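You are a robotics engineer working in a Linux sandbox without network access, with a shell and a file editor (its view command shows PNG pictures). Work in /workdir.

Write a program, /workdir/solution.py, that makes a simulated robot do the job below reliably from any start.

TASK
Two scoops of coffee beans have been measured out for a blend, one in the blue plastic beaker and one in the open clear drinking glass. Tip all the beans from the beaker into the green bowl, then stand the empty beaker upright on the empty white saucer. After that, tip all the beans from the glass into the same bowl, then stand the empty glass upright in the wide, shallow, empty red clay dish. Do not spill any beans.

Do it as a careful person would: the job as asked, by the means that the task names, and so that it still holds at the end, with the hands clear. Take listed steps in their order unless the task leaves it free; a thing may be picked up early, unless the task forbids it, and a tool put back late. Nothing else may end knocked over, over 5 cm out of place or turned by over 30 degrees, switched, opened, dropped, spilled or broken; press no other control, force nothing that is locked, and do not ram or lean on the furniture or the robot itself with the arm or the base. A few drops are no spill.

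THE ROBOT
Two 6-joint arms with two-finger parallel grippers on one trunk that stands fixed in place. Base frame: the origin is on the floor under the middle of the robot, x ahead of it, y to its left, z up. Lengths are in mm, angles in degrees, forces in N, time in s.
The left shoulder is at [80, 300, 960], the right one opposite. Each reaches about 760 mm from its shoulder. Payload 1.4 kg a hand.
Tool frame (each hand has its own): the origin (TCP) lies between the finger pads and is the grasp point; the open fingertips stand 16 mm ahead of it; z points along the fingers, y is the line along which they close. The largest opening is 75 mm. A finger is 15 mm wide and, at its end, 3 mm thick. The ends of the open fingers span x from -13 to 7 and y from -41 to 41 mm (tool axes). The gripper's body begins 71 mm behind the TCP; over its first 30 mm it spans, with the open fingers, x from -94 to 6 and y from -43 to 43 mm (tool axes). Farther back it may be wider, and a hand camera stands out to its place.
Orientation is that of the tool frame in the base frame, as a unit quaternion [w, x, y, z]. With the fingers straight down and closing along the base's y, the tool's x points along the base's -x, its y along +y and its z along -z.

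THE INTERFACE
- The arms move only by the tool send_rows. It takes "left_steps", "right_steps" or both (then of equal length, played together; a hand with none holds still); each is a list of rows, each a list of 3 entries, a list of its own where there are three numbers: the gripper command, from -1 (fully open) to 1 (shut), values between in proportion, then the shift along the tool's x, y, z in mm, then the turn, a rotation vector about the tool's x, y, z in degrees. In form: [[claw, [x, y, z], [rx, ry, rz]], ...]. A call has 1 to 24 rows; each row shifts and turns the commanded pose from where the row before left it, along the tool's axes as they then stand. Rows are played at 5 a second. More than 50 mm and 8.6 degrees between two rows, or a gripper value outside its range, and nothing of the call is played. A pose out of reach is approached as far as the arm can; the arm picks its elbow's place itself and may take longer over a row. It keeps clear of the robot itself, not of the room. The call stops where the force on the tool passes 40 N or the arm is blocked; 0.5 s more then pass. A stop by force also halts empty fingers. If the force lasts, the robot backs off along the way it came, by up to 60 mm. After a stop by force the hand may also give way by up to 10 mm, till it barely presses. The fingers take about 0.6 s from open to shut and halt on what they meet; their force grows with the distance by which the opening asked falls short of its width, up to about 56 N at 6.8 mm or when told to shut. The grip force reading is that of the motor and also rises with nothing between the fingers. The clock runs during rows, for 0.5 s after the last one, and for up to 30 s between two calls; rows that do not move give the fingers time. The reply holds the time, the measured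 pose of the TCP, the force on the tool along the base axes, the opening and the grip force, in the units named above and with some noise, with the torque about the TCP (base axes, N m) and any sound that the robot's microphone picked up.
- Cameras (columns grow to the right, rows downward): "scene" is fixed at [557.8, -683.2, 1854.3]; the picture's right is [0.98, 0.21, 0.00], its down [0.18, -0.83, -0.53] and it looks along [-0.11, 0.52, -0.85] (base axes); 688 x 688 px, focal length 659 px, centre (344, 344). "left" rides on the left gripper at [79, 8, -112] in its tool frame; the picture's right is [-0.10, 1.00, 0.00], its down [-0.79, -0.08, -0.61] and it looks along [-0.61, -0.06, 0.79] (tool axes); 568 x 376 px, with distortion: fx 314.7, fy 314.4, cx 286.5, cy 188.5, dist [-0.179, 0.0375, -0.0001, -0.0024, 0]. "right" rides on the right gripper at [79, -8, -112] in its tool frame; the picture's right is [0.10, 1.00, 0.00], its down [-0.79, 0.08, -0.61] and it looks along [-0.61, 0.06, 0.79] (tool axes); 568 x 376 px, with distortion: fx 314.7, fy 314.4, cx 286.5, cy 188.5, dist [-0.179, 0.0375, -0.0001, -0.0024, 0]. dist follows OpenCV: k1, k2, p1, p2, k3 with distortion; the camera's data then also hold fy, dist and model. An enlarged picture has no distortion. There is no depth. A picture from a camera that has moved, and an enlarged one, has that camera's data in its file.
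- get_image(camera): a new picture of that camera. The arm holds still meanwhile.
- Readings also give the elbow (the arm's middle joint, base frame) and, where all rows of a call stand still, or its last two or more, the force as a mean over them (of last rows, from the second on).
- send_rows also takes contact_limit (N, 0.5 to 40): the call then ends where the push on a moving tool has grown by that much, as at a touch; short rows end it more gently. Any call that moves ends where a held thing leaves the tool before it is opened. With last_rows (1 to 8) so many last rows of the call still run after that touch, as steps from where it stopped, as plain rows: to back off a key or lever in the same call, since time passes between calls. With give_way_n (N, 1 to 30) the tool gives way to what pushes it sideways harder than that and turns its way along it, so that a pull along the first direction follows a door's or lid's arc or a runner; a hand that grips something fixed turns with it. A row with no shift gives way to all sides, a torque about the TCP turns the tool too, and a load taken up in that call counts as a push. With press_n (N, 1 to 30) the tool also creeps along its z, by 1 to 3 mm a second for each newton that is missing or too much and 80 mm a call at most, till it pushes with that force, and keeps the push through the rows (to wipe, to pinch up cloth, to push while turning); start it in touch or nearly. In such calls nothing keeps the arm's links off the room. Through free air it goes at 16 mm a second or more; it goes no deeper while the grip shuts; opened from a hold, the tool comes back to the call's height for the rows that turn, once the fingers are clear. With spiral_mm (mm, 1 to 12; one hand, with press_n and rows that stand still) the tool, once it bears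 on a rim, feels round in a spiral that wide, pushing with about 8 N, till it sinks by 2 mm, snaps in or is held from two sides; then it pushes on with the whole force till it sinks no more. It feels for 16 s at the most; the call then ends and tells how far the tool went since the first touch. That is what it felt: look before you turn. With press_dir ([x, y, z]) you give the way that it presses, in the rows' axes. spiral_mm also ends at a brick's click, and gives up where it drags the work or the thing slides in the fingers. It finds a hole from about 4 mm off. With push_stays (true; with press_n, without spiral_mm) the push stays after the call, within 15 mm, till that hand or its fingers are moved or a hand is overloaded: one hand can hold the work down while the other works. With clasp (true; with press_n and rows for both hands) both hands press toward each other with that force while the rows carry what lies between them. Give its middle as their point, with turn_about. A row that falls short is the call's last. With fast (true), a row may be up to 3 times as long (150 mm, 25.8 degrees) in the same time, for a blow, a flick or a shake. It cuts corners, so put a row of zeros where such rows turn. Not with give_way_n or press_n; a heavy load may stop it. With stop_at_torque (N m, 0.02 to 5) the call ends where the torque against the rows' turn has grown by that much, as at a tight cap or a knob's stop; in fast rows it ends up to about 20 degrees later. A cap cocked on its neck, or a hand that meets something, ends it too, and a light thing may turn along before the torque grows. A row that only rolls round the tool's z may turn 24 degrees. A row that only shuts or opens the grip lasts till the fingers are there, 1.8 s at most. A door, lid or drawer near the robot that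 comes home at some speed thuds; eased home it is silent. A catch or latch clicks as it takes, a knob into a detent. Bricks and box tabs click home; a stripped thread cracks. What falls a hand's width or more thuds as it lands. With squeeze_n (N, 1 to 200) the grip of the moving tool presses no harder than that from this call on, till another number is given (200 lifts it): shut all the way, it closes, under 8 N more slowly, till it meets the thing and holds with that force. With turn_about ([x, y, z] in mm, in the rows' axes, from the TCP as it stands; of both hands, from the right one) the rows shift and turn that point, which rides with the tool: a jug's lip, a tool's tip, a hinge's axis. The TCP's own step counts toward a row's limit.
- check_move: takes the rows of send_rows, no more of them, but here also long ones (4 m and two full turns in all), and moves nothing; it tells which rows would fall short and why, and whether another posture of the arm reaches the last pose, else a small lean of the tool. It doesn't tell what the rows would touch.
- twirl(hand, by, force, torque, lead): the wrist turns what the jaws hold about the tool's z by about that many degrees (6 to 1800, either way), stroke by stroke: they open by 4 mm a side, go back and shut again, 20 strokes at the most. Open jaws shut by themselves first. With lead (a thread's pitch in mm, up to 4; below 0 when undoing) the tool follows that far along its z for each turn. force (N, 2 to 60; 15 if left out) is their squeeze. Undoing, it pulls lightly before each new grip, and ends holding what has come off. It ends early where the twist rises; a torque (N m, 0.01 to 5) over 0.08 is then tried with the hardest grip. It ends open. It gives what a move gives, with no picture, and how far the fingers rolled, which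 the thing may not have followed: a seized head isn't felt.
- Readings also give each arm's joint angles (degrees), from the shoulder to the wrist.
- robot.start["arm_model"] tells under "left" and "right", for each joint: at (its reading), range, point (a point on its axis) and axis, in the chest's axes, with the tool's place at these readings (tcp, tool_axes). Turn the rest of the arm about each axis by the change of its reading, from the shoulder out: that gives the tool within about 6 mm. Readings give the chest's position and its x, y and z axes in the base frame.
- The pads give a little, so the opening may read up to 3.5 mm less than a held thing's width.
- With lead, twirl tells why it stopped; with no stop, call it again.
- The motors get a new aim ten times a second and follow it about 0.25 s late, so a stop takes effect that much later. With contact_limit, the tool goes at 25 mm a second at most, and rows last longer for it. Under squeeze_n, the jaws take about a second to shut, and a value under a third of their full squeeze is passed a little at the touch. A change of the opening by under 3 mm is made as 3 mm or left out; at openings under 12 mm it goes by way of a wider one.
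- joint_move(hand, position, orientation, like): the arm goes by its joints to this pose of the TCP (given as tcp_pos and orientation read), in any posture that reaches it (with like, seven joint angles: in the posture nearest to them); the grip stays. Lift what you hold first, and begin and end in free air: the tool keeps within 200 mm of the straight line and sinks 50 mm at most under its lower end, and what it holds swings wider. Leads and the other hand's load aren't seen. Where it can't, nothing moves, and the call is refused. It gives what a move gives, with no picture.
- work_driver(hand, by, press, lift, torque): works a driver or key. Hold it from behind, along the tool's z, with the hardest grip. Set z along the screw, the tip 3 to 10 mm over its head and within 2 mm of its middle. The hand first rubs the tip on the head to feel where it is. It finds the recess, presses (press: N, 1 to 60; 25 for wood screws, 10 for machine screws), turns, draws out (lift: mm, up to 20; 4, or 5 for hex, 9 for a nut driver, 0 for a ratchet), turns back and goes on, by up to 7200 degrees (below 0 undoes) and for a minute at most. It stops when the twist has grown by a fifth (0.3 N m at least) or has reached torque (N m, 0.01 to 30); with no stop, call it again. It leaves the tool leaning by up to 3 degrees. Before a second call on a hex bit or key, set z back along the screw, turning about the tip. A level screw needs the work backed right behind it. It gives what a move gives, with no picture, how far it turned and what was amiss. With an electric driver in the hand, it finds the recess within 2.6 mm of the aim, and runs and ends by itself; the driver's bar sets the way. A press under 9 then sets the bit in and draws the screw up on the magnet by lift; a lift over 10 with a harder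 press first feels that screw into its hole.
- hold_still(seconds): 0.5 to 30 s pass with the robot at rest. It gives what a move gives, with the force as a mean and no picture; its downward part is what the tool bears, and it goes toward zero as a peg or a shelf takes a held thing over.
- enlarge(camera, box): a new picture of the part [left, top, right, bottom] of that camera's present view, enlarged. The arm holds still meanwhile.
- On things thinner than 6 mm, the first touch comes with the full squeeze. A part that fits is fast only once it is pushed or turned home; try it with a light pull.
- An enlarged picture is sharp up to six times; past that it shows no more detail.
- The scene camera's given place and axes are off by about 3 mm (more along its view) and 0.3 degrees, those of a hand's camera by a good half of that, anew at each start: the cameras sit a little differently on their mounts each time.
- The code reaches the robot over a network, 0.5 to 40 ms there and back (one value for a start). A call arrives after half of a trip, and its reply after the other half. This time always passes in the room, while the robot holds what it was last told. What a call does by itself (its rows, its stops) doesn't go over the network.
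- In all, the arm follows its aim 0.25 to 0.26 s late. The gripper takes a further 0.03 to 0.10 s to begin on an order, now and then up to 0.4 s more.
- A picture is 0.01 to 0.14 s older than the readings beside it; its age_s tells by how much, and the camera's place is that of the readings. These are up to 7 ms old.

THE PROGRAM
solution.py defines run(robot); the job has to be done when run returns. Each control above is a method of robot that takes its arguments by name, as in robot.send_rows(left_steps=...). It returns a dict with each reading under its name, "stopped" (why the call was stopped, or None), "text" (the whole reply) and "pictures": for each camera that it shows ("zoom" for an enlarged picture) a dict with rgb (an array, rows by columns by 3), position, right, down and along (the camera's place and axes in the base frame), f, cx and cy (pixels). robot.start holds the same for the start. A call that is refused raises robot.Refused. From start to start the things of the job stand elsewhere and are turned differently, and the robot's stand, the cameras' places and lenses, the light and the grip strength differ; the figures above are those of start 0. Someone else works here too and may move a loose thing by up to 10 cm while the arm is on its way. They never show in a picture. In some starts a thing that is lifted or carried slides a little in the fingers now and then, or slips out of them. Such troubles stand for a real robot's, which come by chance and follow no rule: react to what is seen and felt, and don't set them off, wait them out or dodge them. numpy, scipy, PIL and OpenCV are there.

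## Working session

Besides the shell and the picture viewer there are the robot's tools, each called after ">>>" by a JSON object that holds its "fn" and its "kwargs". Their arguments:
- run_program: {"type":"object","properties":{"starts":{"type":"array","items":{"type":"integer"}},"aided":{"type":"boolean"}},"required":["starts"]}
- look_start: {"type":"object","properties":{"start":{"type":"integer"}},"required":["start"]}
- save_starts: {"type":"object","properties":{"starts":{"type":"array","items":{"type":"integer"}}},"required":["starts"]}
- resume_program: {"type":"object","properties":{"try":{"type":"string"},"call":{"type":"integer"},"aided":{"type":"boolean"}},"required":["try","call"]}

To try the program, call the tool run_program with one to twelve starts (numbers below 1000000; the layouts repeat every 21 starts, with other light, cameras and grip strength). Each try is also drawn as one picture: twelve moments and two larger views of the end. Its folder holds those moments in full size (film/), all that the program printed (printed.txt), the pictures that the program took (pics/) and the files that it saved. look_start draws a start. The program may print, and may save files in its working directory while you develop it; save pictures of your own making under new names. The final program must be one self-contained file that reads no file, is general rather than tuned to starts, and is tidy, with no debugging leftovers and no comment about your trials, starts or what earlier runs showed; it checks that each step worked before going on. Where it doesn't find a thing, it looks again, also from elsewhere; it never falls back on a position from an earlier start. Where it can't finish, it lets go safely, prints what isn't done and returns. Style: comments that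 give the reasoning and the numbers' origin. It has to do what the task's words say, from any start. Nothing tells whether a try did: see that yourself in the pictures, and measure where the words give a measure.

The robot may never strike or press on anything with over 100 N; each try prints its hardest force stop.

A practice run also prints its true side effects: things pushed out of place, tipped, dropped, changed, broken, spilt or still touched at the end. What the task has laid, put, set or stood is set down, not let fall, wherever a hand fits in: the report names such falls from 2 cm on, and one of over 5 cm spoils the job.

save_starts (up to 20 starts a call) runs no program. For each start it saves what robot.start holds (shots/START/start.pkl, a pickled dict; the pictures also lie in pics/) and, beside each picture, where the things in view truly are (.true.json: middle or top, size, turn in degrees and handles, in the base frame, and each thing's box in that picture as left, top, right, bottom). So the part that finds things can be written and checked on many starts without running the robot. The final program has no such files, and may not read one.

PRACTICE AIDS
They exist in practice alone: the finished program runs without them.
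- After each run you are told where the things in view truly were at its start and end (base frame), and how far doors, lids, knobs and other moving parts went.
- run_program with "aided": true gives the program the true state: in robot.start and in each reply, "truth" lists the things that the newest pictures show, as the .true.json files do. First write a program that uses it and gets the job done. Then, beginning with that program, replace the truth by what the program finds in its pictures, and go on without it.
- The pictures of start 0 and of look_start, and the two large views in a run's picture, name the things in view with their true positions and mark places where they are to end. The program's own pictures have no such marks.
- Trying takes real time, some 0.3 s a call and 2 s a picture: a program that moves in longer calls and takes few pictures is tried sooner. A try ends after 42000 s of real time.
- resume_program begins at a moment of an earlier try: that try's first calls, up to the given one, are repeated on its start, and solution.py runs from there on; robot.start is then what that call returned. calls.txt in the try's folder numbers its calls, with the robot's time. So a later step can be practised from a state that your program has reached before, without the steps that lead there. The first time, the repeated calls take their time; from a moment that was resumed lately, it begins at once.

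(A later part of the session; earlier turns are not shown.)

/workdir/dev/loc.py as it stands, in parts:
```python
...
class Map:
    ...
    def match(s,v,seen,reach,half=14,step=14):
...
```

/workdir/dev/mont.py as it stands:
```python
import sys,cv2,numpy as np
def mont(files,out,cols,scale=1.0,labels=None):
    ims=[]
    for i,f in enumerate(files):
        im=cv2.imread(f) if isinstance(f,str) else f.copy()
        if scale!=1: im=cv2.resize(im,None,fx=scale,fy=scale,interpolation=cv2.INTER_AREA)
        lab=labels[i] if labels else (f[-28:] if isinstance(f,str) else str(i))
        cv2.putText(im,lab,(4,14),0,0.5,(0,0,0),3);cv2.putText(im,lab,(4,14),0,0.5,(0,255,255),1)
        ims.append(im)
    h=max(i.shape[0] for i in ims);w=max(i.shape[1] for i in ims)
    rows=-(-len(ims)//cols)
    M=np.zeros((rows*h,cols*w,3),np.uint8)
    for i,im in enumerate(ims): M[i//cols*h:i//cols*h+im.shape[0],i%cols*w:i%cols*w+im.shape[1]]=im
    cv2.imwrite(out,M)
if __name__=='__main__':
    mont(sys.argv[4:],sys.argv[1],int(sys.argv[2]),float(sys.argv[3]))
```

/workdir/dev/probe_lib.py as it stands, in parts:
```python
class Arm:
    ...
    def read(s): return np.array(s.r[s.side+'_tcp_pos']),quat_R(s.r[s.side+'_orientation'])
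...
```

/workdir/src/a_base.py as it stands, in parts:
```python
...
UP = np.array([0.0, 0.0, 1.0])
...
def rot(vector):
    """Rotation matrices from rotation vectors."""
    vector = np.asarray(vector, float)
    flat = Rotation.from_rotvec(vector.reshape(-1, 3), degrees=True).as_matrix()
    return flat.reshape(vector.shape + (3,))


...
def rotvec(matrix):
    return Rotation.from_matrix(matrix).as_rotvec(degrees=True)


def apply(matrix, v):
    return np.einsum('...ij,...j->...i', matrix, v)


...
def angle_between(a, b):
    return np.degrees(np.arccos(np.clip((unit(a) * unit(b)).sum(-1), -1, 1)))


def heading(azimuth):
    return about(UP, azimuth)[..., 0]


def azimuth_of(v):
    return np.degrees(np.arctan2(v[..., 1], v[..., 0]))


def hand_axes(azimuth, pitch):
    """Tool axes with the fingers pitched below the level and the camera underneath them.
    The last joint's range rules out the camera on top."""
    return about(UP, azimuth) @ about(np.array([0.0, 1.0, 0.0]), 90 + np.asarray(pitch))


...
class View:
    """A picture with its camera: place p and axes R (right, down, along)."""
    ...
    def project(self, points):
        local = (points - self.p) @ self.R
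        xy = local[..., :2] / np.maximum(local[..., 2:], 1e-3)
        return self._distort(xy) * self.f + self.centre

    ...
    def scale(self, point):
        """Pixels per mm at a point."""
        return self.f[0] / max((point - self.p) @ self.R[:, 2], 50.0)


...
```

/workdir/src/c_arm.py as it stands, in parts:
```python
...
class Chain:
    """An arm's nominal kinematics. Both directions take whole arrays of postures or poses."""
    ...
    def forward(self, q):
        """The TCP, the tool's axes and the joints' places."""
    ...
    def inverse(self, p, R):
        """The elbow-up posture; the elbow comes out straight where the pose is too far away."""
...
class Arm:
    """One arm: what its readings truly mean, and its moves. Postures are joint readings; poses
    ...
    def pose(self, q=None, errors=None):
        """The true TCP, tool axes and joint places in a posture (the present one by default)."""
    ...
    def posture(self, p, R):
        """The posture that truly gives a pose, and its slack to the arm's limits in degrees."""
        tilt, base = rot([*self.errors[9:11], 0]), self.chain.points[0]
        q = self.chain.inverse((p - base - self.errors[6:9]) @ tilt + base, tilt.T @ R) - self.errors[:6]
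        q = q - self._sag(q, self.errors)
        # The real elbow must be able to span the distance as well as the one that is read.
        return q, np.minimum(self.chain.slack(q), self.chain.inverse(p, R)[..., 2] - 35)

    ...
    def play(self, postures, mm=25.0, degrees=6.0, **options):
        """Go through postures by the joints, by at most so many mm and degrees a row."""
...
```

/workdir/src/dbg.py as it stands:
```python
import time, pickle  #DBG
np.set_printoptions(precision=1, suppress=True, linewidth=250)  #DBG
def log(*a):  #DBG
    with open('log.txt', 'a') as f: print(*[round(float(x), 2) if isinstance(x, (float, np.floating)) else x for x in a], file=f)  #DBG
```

View /workdir/dev/m1.png

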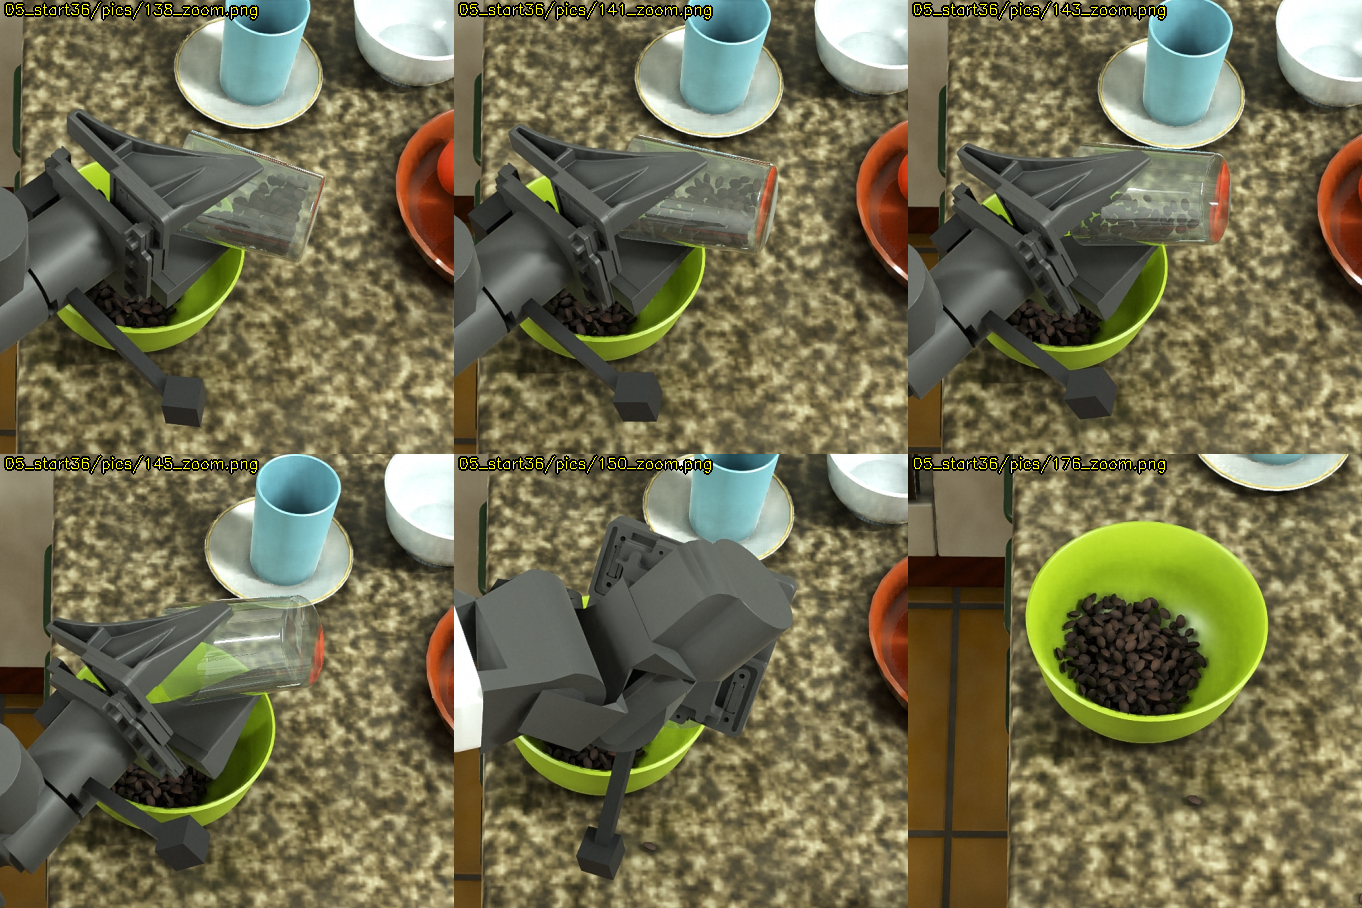

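View /workdir/dev/m2.png

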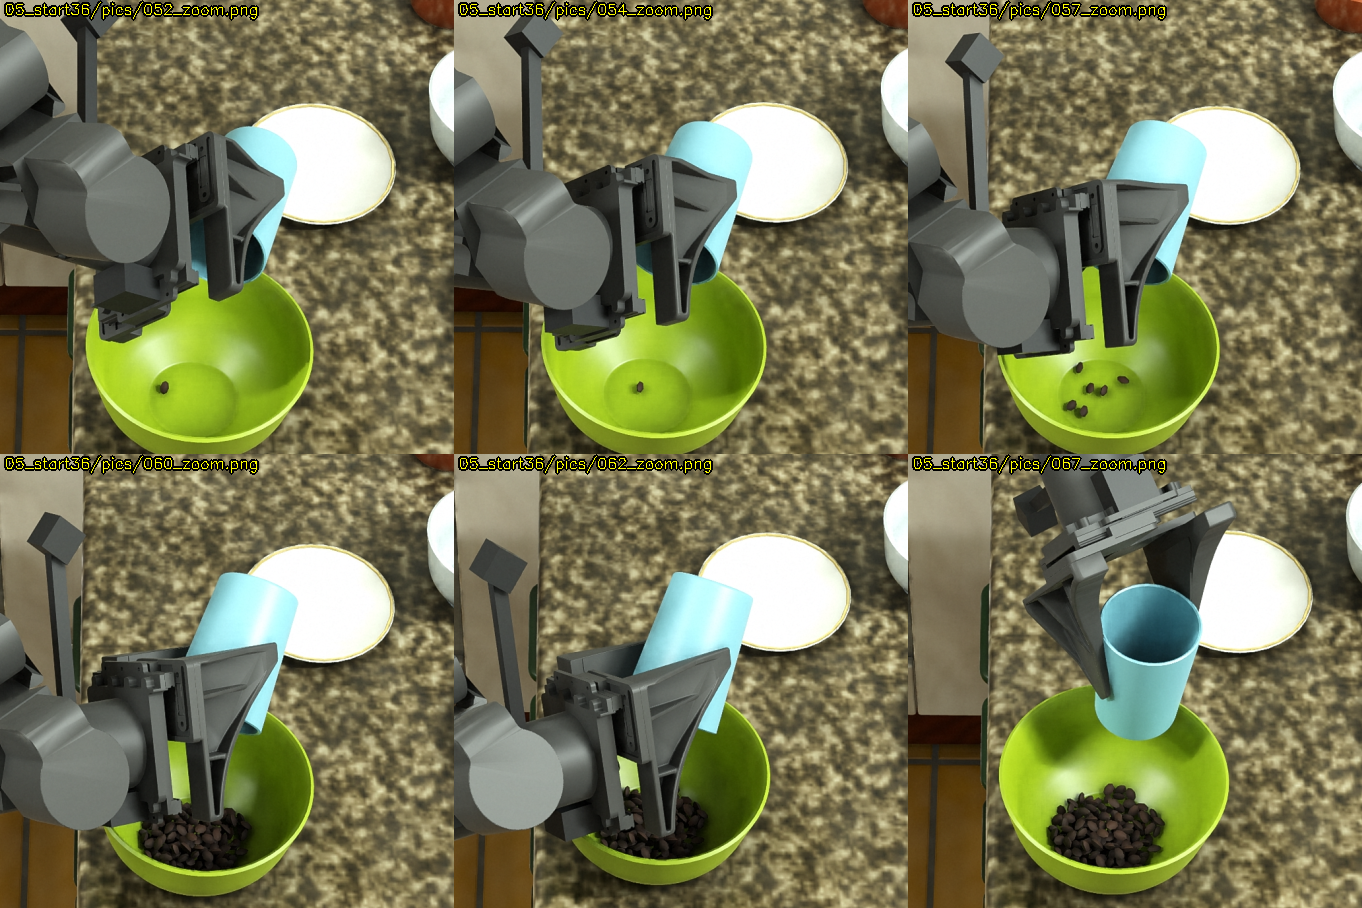

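```bash
cd /workdir && cat > dev/env.py <<'EOF'
import json, glob
for _f in sorted(glob.glob('/workdir/src/[a-e]_*.py')):
    exec(compile(open(_f).read(),_f,'exec'))
    if _f.endswith('a_base.py'): exec(open('/workdir/src/dbg.py').read())
def log(*a): print(*[round(float(x), 2) if isinstance(x, (float, np.floating)) else x for x in a])
class Rb:
    def __init__(s,n): s.start=pickle.load(open(f'/workdir/shots/{n}/start.pkl','rb'))
def truth(n):
    j=json.load(open(f'/workdir/shots/{n}/pics/000_scene.true.json'))
    j=j['things'] if isinstance(j,dict) and 'things' in j else j
    return {t['name']:t for t in j}
EOF
cat > dev/t12.py <<'EOF'
exec(open('dev/env.py').read())
A=Arm(Rb(0),'left');print(A.chain.low,A.chain.high,A.chain.at,A.chain.points,A.chain.axes,A.chain.tcp)
for n in range(21):
  T=truth(n);r=Rb(n);out=[]
  if 'green bowl' not in T: continue
  bowl=np.array(T['green bowl']['centre'][:2])
  for side in ('left','right'):
    A=Arm(r,side);rad=azimuth_of(bowl-A.chain.points[0,:2]);out.append('| %s r=%d'%(side[0],np.linalg.norm(bowl-A.chain.points[0,:2])))
    for th,hg in ((25,55),(30,48)):
     for tau in (120,130):
      res='--'
      for beta in range(-20,-121,-2):
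        az=rad+np.arange(-90,60,2.);d=heading(az+beta);Q=rot(np.cross(UP,d)*tau)
        p=np.r_[bowl,976+35]-20*d-8*heading(rad)-apply(Q,32*d+(90-hg)*UP+6*heading(az));q,sl=A.posture(p,Q@hand_axes(az,th));i=sl.argmax()
        if sl[i]>4: res='%d@%d'%(beta,az[i]-rad);break
      out.append(res)
  print(n,bowl,*out)
EOF
python3 dev/t12.py
```

```text
[-148.  -88.    2.  -88.    2. -118.] [173. 118. 175.  88. 178. 118.] [ 0.1 26.4 92.6 60.6 90.4 -0.2] [[  60.   300.1  919.3]
 [  80.   300.   960.2]
 [ 197.5  299.9 1196.6]
 [ 440.8  299.5 1130.2]
 [ 480.8  299.5 1056.5]
 [ 441.6  299.8 1020.9]] [[ 0.  0. -1.]
 [ 0.  1.  0.]
 [ 0.  1.  0.]
 [ 0.  1.  0.]
 [ 1. -0.  0.]
 [-0. -0.  1.]] [398.5 300.9 889.6]
0 [509. -60.] | l r=575 -20@-84 -20@-80 -20@-84 -20@-78 | r r=509 -20@-76 -20@-76 -20@-76 -20@-76
1 [555. -59.] | l r=611 -30@-70 -34@-57 -30@-70 -50@-22 | r r=550 -20@-82 -20@-78 -20@-80 -20@-76
2 [560. -12.] | l r=589 -22@-84 -20@-82 -22@-82 -20@-80 | r r=577 -20@-86 -20@-80 -20@-84 -20@-78
3 [596. -81.] | l r=657 -50@-40 -80@-90 -78@-90 -78@-90 | r r=579 -20@-86 -20@-80 -20@-84 -20@-80
4 [634.  25.] | l r=636 -38@-60 -80@-90 -40@-54 -78@-90 | r r=659 -50@-40 -80@-90 -78@-90 -78@-90
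5 [604. -85.] | l r=666 -56@-28 -80@-90 -78@-90 -78@-90 | r r=584 -20@-86 -20@-82 -20@-84 -20@-80
6 [582.  12.] | l r=596 -22@-84 -26@-72 -24@-78 -28@-66 | r r=608 -26@-78 -32@-60 -30@-70 -44@-34
7 [613.  14.] | l r=622 -34@-63 -42@-41 -34@-63 -78@-90 | r r=635 -38@-60 -80@-90 -40@-54 -78@-90
8 [605. -22.] | l r=633 -38@-58 -80@-90 -40@-54 -78@-90 | r r=611 -30@-72 -34@-58 -30@-70 -50@-22
9 [600. -20.] | l r=627 -34@-66 -50@-26 -38@-56 -78@-90 | r r=608 -26@-78 -32@-60 -30@-70 -44@-34
10 [590. -56.] | l r=638 -38@-60 -80@-90 -42@-50 -78@-90 | r r=583 -20@-86 -20@-82 -20@-84 -20@-80
11 [576.  27.] | l r=583 -20@-86 -20@-82 -20@-84 -20@-80 | r r=610 -28@-74 -34@-58 -30@-70 -48@-26
12 [563. -55.] | l r=615 -30@-72 -34@-58 -30@-70 -78@-90 | r r=559 -20@-82 -20@-78 -20@-82 -20@-78
13 [580.  -5.] | l r=602 -26@-78 -26@-72 -26@-76 -28@-66 | r r=597 -22@-84 -26@-72 -26@-76 -28@-66
14 [566. -69.] | l r=626 -34@-66 -48@-29 -36@-59 -78@-90 | r r=556 -20@-82 -20@-78 -20@-82 -20@-78
15 [534. -28.] | l r=576 -20@-86 -20@-80 -20@-84 -20@-78 | r r=546 -20@-80 -20@-78 -20@-80 -20@-76
16 [633.  22.] | l r=636 -38@-60 -80@-90 -40@-54 -78@-90 | r r=657 -50@-38 -80@-90 -78@-90 -78@-90
17 [465. -74.] | l r=551 -20@-82 -20@-78 -20@-80 -20@-76 | r r=463 -20@-76 -20@-78 -20@-76 -20@-78
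18 [648.   8.] | l r=656 -50@-38 -80@-90 -78@-90 -78@-90 | r r=663 -52@-36 -80@-90 -78@-90 -78@-90
19 [647. -65.] | l r=691 -82@-80 -82@-80 -80@-84 -80@-84 | r r=632 -36@-62 -80@-90 -40@-54 -78@-90
20 [544.  -9.] | l r=574 -20@-84 -20@-80 -20@-84 -20@-78 | r r=564 -20@-84 -20@-80 -20@-82 -20@-78
```

```bash
cd /workdir && python3 -c "
import cv2,numpy as np
ims=[cv2.imread('runs/005_start36/pics/%s.png'%n) for n in ('139_right','146_right')]
ims=[cv2.resize((255*(i/255.)**0.55).astype(np.uint8),None,fx=1.8,fy=1.8,interpolation=cv2.INTER_CUBIC) for i in ims]
cv2.imwrite('dev/m1.png',np.vstack(ims))"; sed -n 143,152p runs/005_start36/calls.txt | cut -c1-200
```

```text
143 156.8 s send_rows
144 157.5 s send_rows
145 157.5 s enlarge
146 158.8 s send_rows
147 158.8 s enlarge
148 161.3 s send_rows
149 161.3 s get_image
150 163.3 s send_rows
151 165.7 s send_rows
152 165.7 s enlarge
```

View /workdir/dev/m1.png

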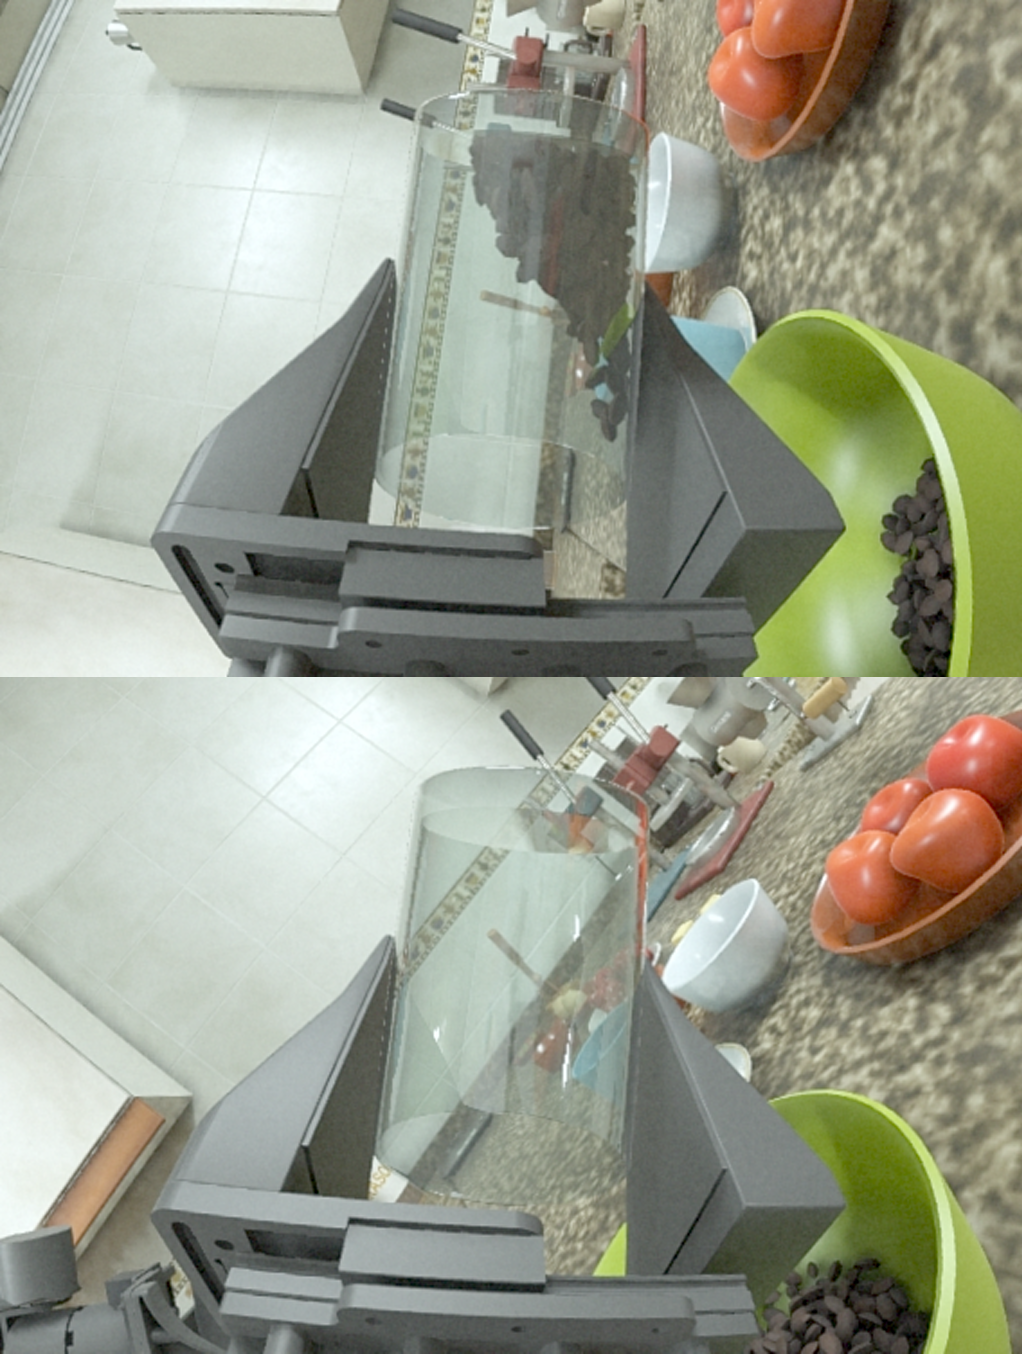

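```bash
cd /workdir && grep -o "\['.*" runs/005_start36/log.txt | sort | uniq -c | sort -rn | cut -c1-220 | head -8; cat > dev/t13.py <<'EOF'
exec(open('dev/env.py').read())
import re
r=Rb(36);C={s[0]:Chain(r.start,s) for s in ('left','right')};prev={}
np.set_printoptions(precision=1,suppress=True,linewidth=200,formatter={'float':lambda x:'%5.1f'%x})
for l in open('runs/005_start36/log.txt'):
    m=re.match(r'\s+([lr]) t (\S+) n (\d+) at \[(.*?)\] lag \[(.*?)\] \[(.*?)\] q \[(.*?)\].*op (\S+)',l)
    if not m: continue
    s=m[1];at,lp,lr,q=[np.array(m[i].split(),float) for i in (4,5,6,7)]
    p,R,_=C[s].forward(q);qc=C[s].inverse(p-lp,rot(-lr)@R)
    if s=='r' and s in prev and (int(m[3])>1): print(m[2].rjust(6),m[8],'dq',q-prev[s],'lead',qc-q)
    prev[s]=q
EOF
python3 dev/t13.py
```

```text
   8.1 75.0 dq [ -0.2 -31.7  12.3 -22.4   0.3   0.5] lead [ -0.1  -0.2   0.5  -0.5   0.0  -0.1]
  89.3 75.0 dq [  7.4  38.6 -45.0  11.1  -0.2  -0.3] lead [  0.2   0.7  -0.9   0.4   0.1  -0.2]
  93.1 75.0 dq [ 14.8   1.0  15.7 -47.7   8.0 -83.5] lead [  0.2   0.6   0.1  -0.2   0.5  -0.2]
  98.9 75.0 dq [-14.7  -8.6   9.4   0.4   8.9 171.0] lead [ -0.2  -0.5   0.3   0.2   0.4   0.2]
 103.5 75.0 dq [  3.0  16.0 -10.6   3.8 -14.8 -89.4] lead [  0.2   0.6  -0.7   0.2  -0.4  -0.6]
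 105.4 75.0 dq [  0.1   4.6  12.7 -17.8  -0.1  -0.4] lead [  0.2   0.8   0.4  -0.5  -0.3  -0.3]
 109.5 75.0 dq [  0.0  13.9 -17.2   3.2   0.1   0.1] lead [ -0.1   0.8  -0.6   0.4  -0.3  -0.3]
 114.3 63.4 dq [ -0.1   0.0  -0.2   0.0  -0.1  -0.1] lead [ -0.0   0.6  -0.5   0.2  -0.2  -0.2]
 117.3 63.4 dq [ -0.1  -1.5 -18.7  24.3  -0.1   0.0] lead [  0.1  -1.5  -0.9  -1.7   0.1   0.0]
 120.6 63.4 dq [  5.9  16.4 -30.1  22.8 -39.5 -29.2] lead [  0.2   0.2  -1.1  -0.9  -1.4  -0.5]
 124.2 63.4 dq [  6.2 -19.1  54.3 -62.7  20.8 -34.6] lead [  0.3  -1.5  -0.2  -3.0   0.3  -1.3]
 127.1 63.3 dq [  1.3  -0.2   7.6 -16.1   2.8 -10.6] lead [  0.2  -0.4   0.1  -3.5   0.1  -1.1]
 129.1 63.3 dq [  0.6   0.7   3.5  -9.8   0.7  -7.4] lead [  0.1   0.2  -0.2  -3.4   0.1  -0.9]
 131.0 63.3 dq [  0.4   2.3   2.1  -9.5   0.1  -7.0] lead [  0.1   0.0   0.0  -3.7  -0.1  -1.2]
 133.3 63.3 dq [  0.2   2.8   1.3  -9.1  -0.8  -7.6] lead [  0.0   0.1   0.0  -3.8  -0.4  -0.8]
 135.3 63.3 dq [  0.0   3.3   0.3  -9.0  -1.7  -6.9] lead [ -0.1   0.3  -0.1  -3.4  -0.5  -1.1]
 137.2 63.3 dq [ -0.3   3.9  -0.2  -8.3  -3.1  -7.3] lead [ -0.1   0.2  -0.8  -2.8   0.0  -0.6]
 142.9 63.3 dq [ -8.1   6.7 -70.4 125.1 -19.2  80.7] lead [ -0.1  -0.1   0.2  -1.4  -0.9   0.2]
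 146.5 63.3 dq [-22.6 -36.9  56.3 -28.7  39.7  29.7] lead [ -0.3  -1.1   0.2  -2.2   0.2   0.2]
 148.6 63.3 dq [  0.0   2.3  15.7 -19.2   0.0   0.0] lead [ -0.2   0.2  -0.0  -2.1   0.3   0.2]
 158.8 75.0 dq [  0.0   0.0   0.0  -0.7   0.0   0.1] lead [ -0.2   0.3   0.0  -1.2   0.1   0.1]
 161.3 75.0 dq [  0.1 -17.0  15.5   0.2   0.1   0.1] lead [ -0.1  -0.5   0.6   0.3   0.2   0.1]
 163.3 75.0 dq [  0.0  -8.5 -13.6  23.3   0.1   0.1] lead [ -0.1  -0.4  -0.6   0.3   0.1   0.0]
 165.7 75.0 dq [  6.3 -25.3   9.2  29.9  -0.6  -0.6] lead [  0.1  -0.0   0.3   0.4   0.3   0.2]
```

```bash
cd /workdir && cat > dev/t14.py <<'EOF'
exec(open('dev/env.py').read())
P=np.array([Rb(n).start['pictures']['scene']['position'] for n in range(40)])
d=P-[580,-50,900];print(sorted(zip(azimuth_of(d).round().astype(int).tolist(),angle_between(d,UP).round().astype(int).tolist(),range(40))));print(np.linalg.norm(d,axis=1).round().min(),np.linalg.norm(d,axis=1).round().max())
J=('tooth mug','juice glass','green bowl','saucer','clay dish');S={}
for n in range(40):
    T=truth(n)
    for k,t in T.items():
        if k in J: continue
        g=min(((np.linalg.norm(np.array(t['centre'][:2])-T[j]['centre'][:2]),j) for j in J if j in T))
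        S.setdefault(k,[]).append((round(g[0]),g[1],t['centre'],t.get('size'),n))
for k,v in S.items():
    if min(v)[0]<260: print(k,len(v),min(v))
print(truth(0)['saucer'],truth(0)['clay dish'])
EOF
python3 dev/t14.py
```

```text
[(-145, 45, 22), (-138, 37, 18), (-138, 40, 33), (-133, 39, 34), (-132, 37, 35), (-131, 46, 14), (-121, 39, 39), (-116, 44, 1), (-112, 49, 24), (-107, 48, 20), (-102, 32, 36), (-102, 47, 17), (-94, 39, 37), (-92, 34, 0), (-88, 45, 31), (-87, 33, 32), (-87, 46, 12), (-84, 47, 30), (-82, 28, 16), (-77, 36, 23), (-69, 50, 21), (-68, 31, 38), (-64, 50, 10), (-41, 42, 7), (-33, 27, 5), (-15, 42, 26), (0, 47, 9), (14, 44, 4), (29, 45, 28), (30, 26, 6), (74, 47, 15), (77, 37, 8), (78, 35, 27), (78, 45, 25), (80, 35, 29), (109, 29, 3), (122, 48, 19), (128, 33, 13), (133, 39, 2), (134, 43, 11)]
976.0 1909.0
cutlery top drawer 40 (11, 'saucer', [602.0, 350.0, 760.0], None, 4)
linen top drawer 40 (10, 'clay dish', [651.0, -260.0, 738.0], None, 11)
cutlery second drawer 40 (11, 'saucer', [602.0, 350.0, 597.0], None, 4)
small clay dish 27 (178, 'saucer', [760.0, 370.0, 920.0], [76.0, 76.0, 40.0], 1)
sauce bowl 38 (139, 'saucer', [770.0, 210.0, 930.0], [112.0, 109.0, 61.0], 15)
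piece of cured cheese 8 (232, 'saucer', [836.0, 346.0, 919.0], [28.0, 26.0, 30.0], 1)
orange half 11 (181, 'clay dish', [790.0, -440.0, 930.0], [72.0, 72.0, 36.0], 19)
tomato 13 (179, 'tooth mug', [802.0, 121.0, 926.0], [58.0, 58.0, 50.0], 2)
linen middle drawer 24 (6, 'clay dish', [647.0, -260.0, 512.0], None, 11)
jar of coffee beans 8 (150, 'juice glass', [800.0, -200.0, 954.0], [70.0, 70.0, 108.0], 10)
lid of the coffee beans jar 6 (150, 'juice glass', [800.0, -200.0, 1004.0], [60.0, 59.0, 15.0], 10)
walnut 1 (216, 'clay dish', [846.0, -296.0, 916.0], [34.0, 30.0, 30.0], 13)
{'name': 'saucer', 'centre': [641.0, 102.0, 908.0], 'size': [120.0, 114.0, 16.0], 'yaw': -88.0, 'tilt': 0, 'foot_top_z': [900.0, 916.0], 'box': [450, 241, 516, 293]} {'name': 'clay dish', 'centre': [577.0, -435.0, 918.0], 'size': [136.0, 136.0, 37.0], 'yaw': -98.0, 'tilt': 0, 'foot_top_z': [900.0, 937.0], 'box': [347, 500, 446, 600]}
```

```bash
cd /workdir && P=runs/005_start36/pics && python3 dev/mont.py dev/m1.png 3 0.85 $P/105_right.png $P/110_right.png $P/117_right.png $P/123_right.png $P/131_right.png $P/158_right.png $P/173_right.png $P/029_left.png $P/075_left.png
```

```text
(no output)
```

View /workdir/dev/m1.png

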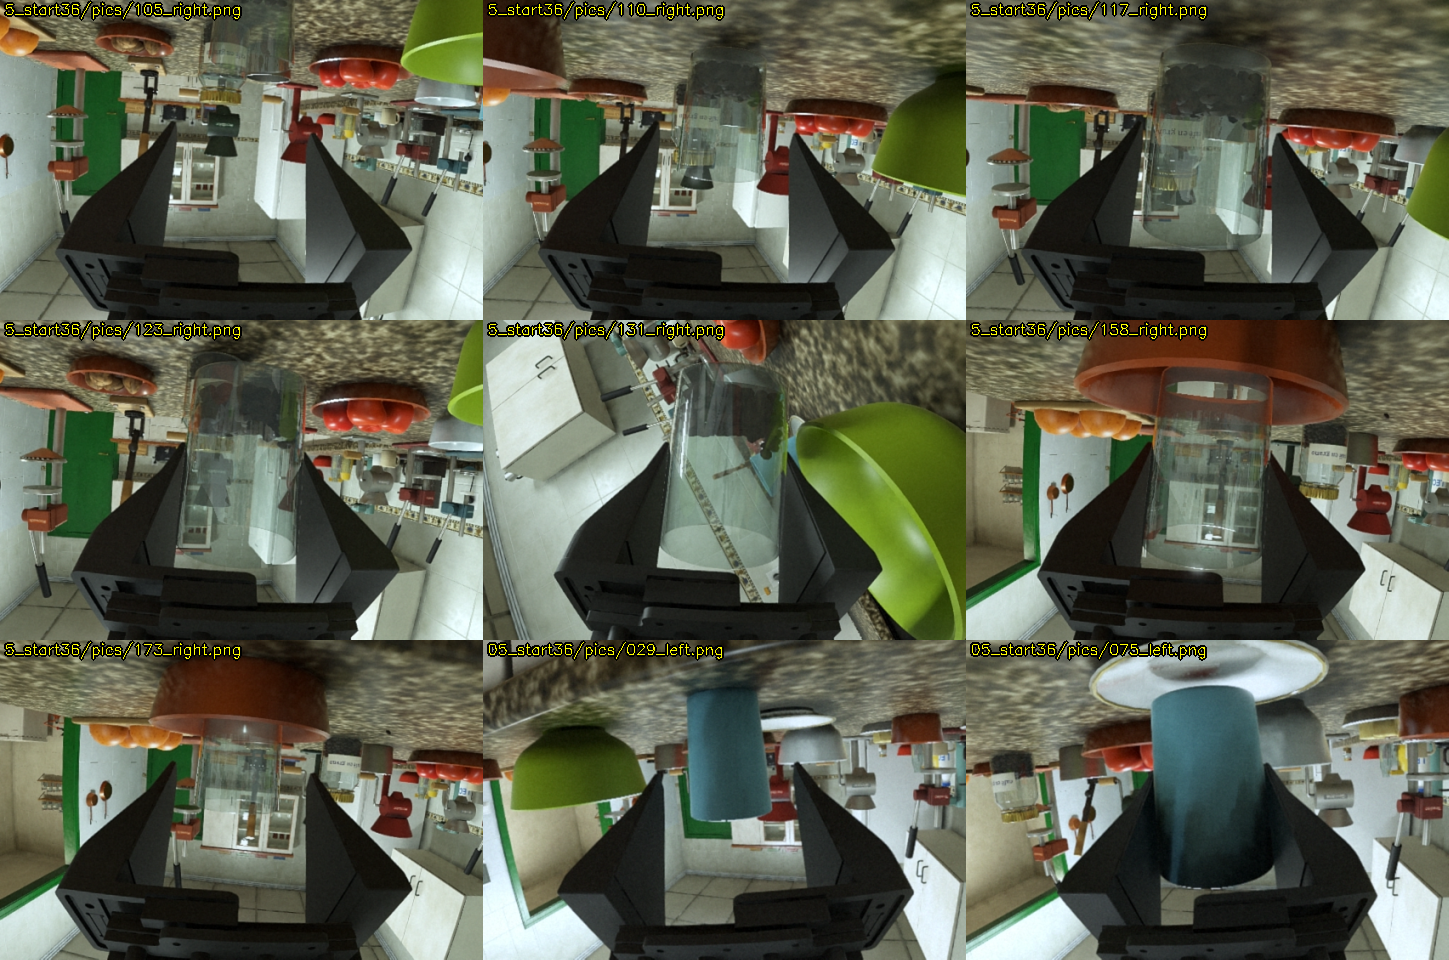

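```bash
cd /workdir && cat > dev/p4.py <<'EOF'

import json
def run(robot):
    sc=View(robot.start['pictures']['scene']);T={t['name']:t for t in robot.start['truth']};tags=[]
    def zoom(P,half,tag):
        u=sc.project(np.array(P,float));half=int(min(344,half*sc.scale(np.array(P))));u,v=np.clip(u,half,688-half).astype(int).tolist()
        r=robot.enlarge(camera='scene',box=[u-half,v-half,u+half,v+half]);T.update({t['name']:t for t in r['truth']});tags.append(tag)
    def line(A,p,R,**k):
        p0,R0,_=A.pose(A.chain.inverse(*A.aim));s=np.linspace(0,1,9)[1:,None]
        q,sl=A.posture(p0+s*(p-p0),rot(s*rotvec(R@R0.T))@R0)
        A.play(q,**k);return q[-1]
    arms=[(Arm(robot,'left'),1),(Arm(robot,'right'),-1)]
    for A,y in arms:
        p,R,_=A.pose();line(A,p+[-40,0,80],R);q=line(A,np.array([290,300*y,1020]),hand_axes(0,50))
        A.play([q-[60*y,0,0,0,0,0]],degrees=8)
    robot.get_image(camera='scene')
    for y in (-440,-180,80,340): zoom([600,y,900],240,'tile')
    for n in ('tooth mug','juice glass','green bowl','saucer','clay dish','sauce bowl'):
        if n in T: zoom(T[n]['centre'],110,n)
    zoom(np.array(T['cutlery top drawer']['centre'])*[1,1,0]+OFF,130,'jar')
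    json.dump(dict(T=T,tags=tags,q=[A.q.tolist() for A,_ in arms]),open('data.json','w'))
EOF
python3 - <<'EOF'
exec(open('dev/env.py').read())
for n in range(40):
    T=truth(n)
    if 'jar of coffee beans' in T: print(np.array(T['jar of coffee beans']['centre'])-T['cutlery top drawer']['centre'],end=' ')
print([ (min(v),max(v)) for v in zip(*[truth(n)['spray bottle']['centre'] for n in range(40) if 'spray bottle' in truth(n)])])
for k in ('tooth mug','juice glass','green bowl','saucer','clay dish'): print(k,{tuple(truth(n)[k]['size']) for n in range(40) if k in truth(n)})
EOF
```

```text
[ 198. -450.  194.] [ 198. -450.  194.] [ 198. -450.  194.] [ 198. -450.  194.] [ 198. -450.  194.] [ 198. -450.  194.] [ 198. -450.  194.] [ 198. -450.  194.] [(250.0, 350.0), (670.0, 720.0), (1035.0, 1035.0)]
tooth mug {(64.0, 62.0, 90.0)}
juice glass {(68.0, 66.0, 90.0)}
green bowl {(150.0, 146.0, 76.0)}
saucer {(120.0, 114.0, 16.0)}
clay dish {(136.0, 136.0, 37.0)}
```

```bash
cd /workdir && (cat src/a_base.py src/dbg.py src/c_arm.py dev/p4.py; echo "OFF=np.array([198,-420,950])") > solution.py
```

```text
(no output)
```

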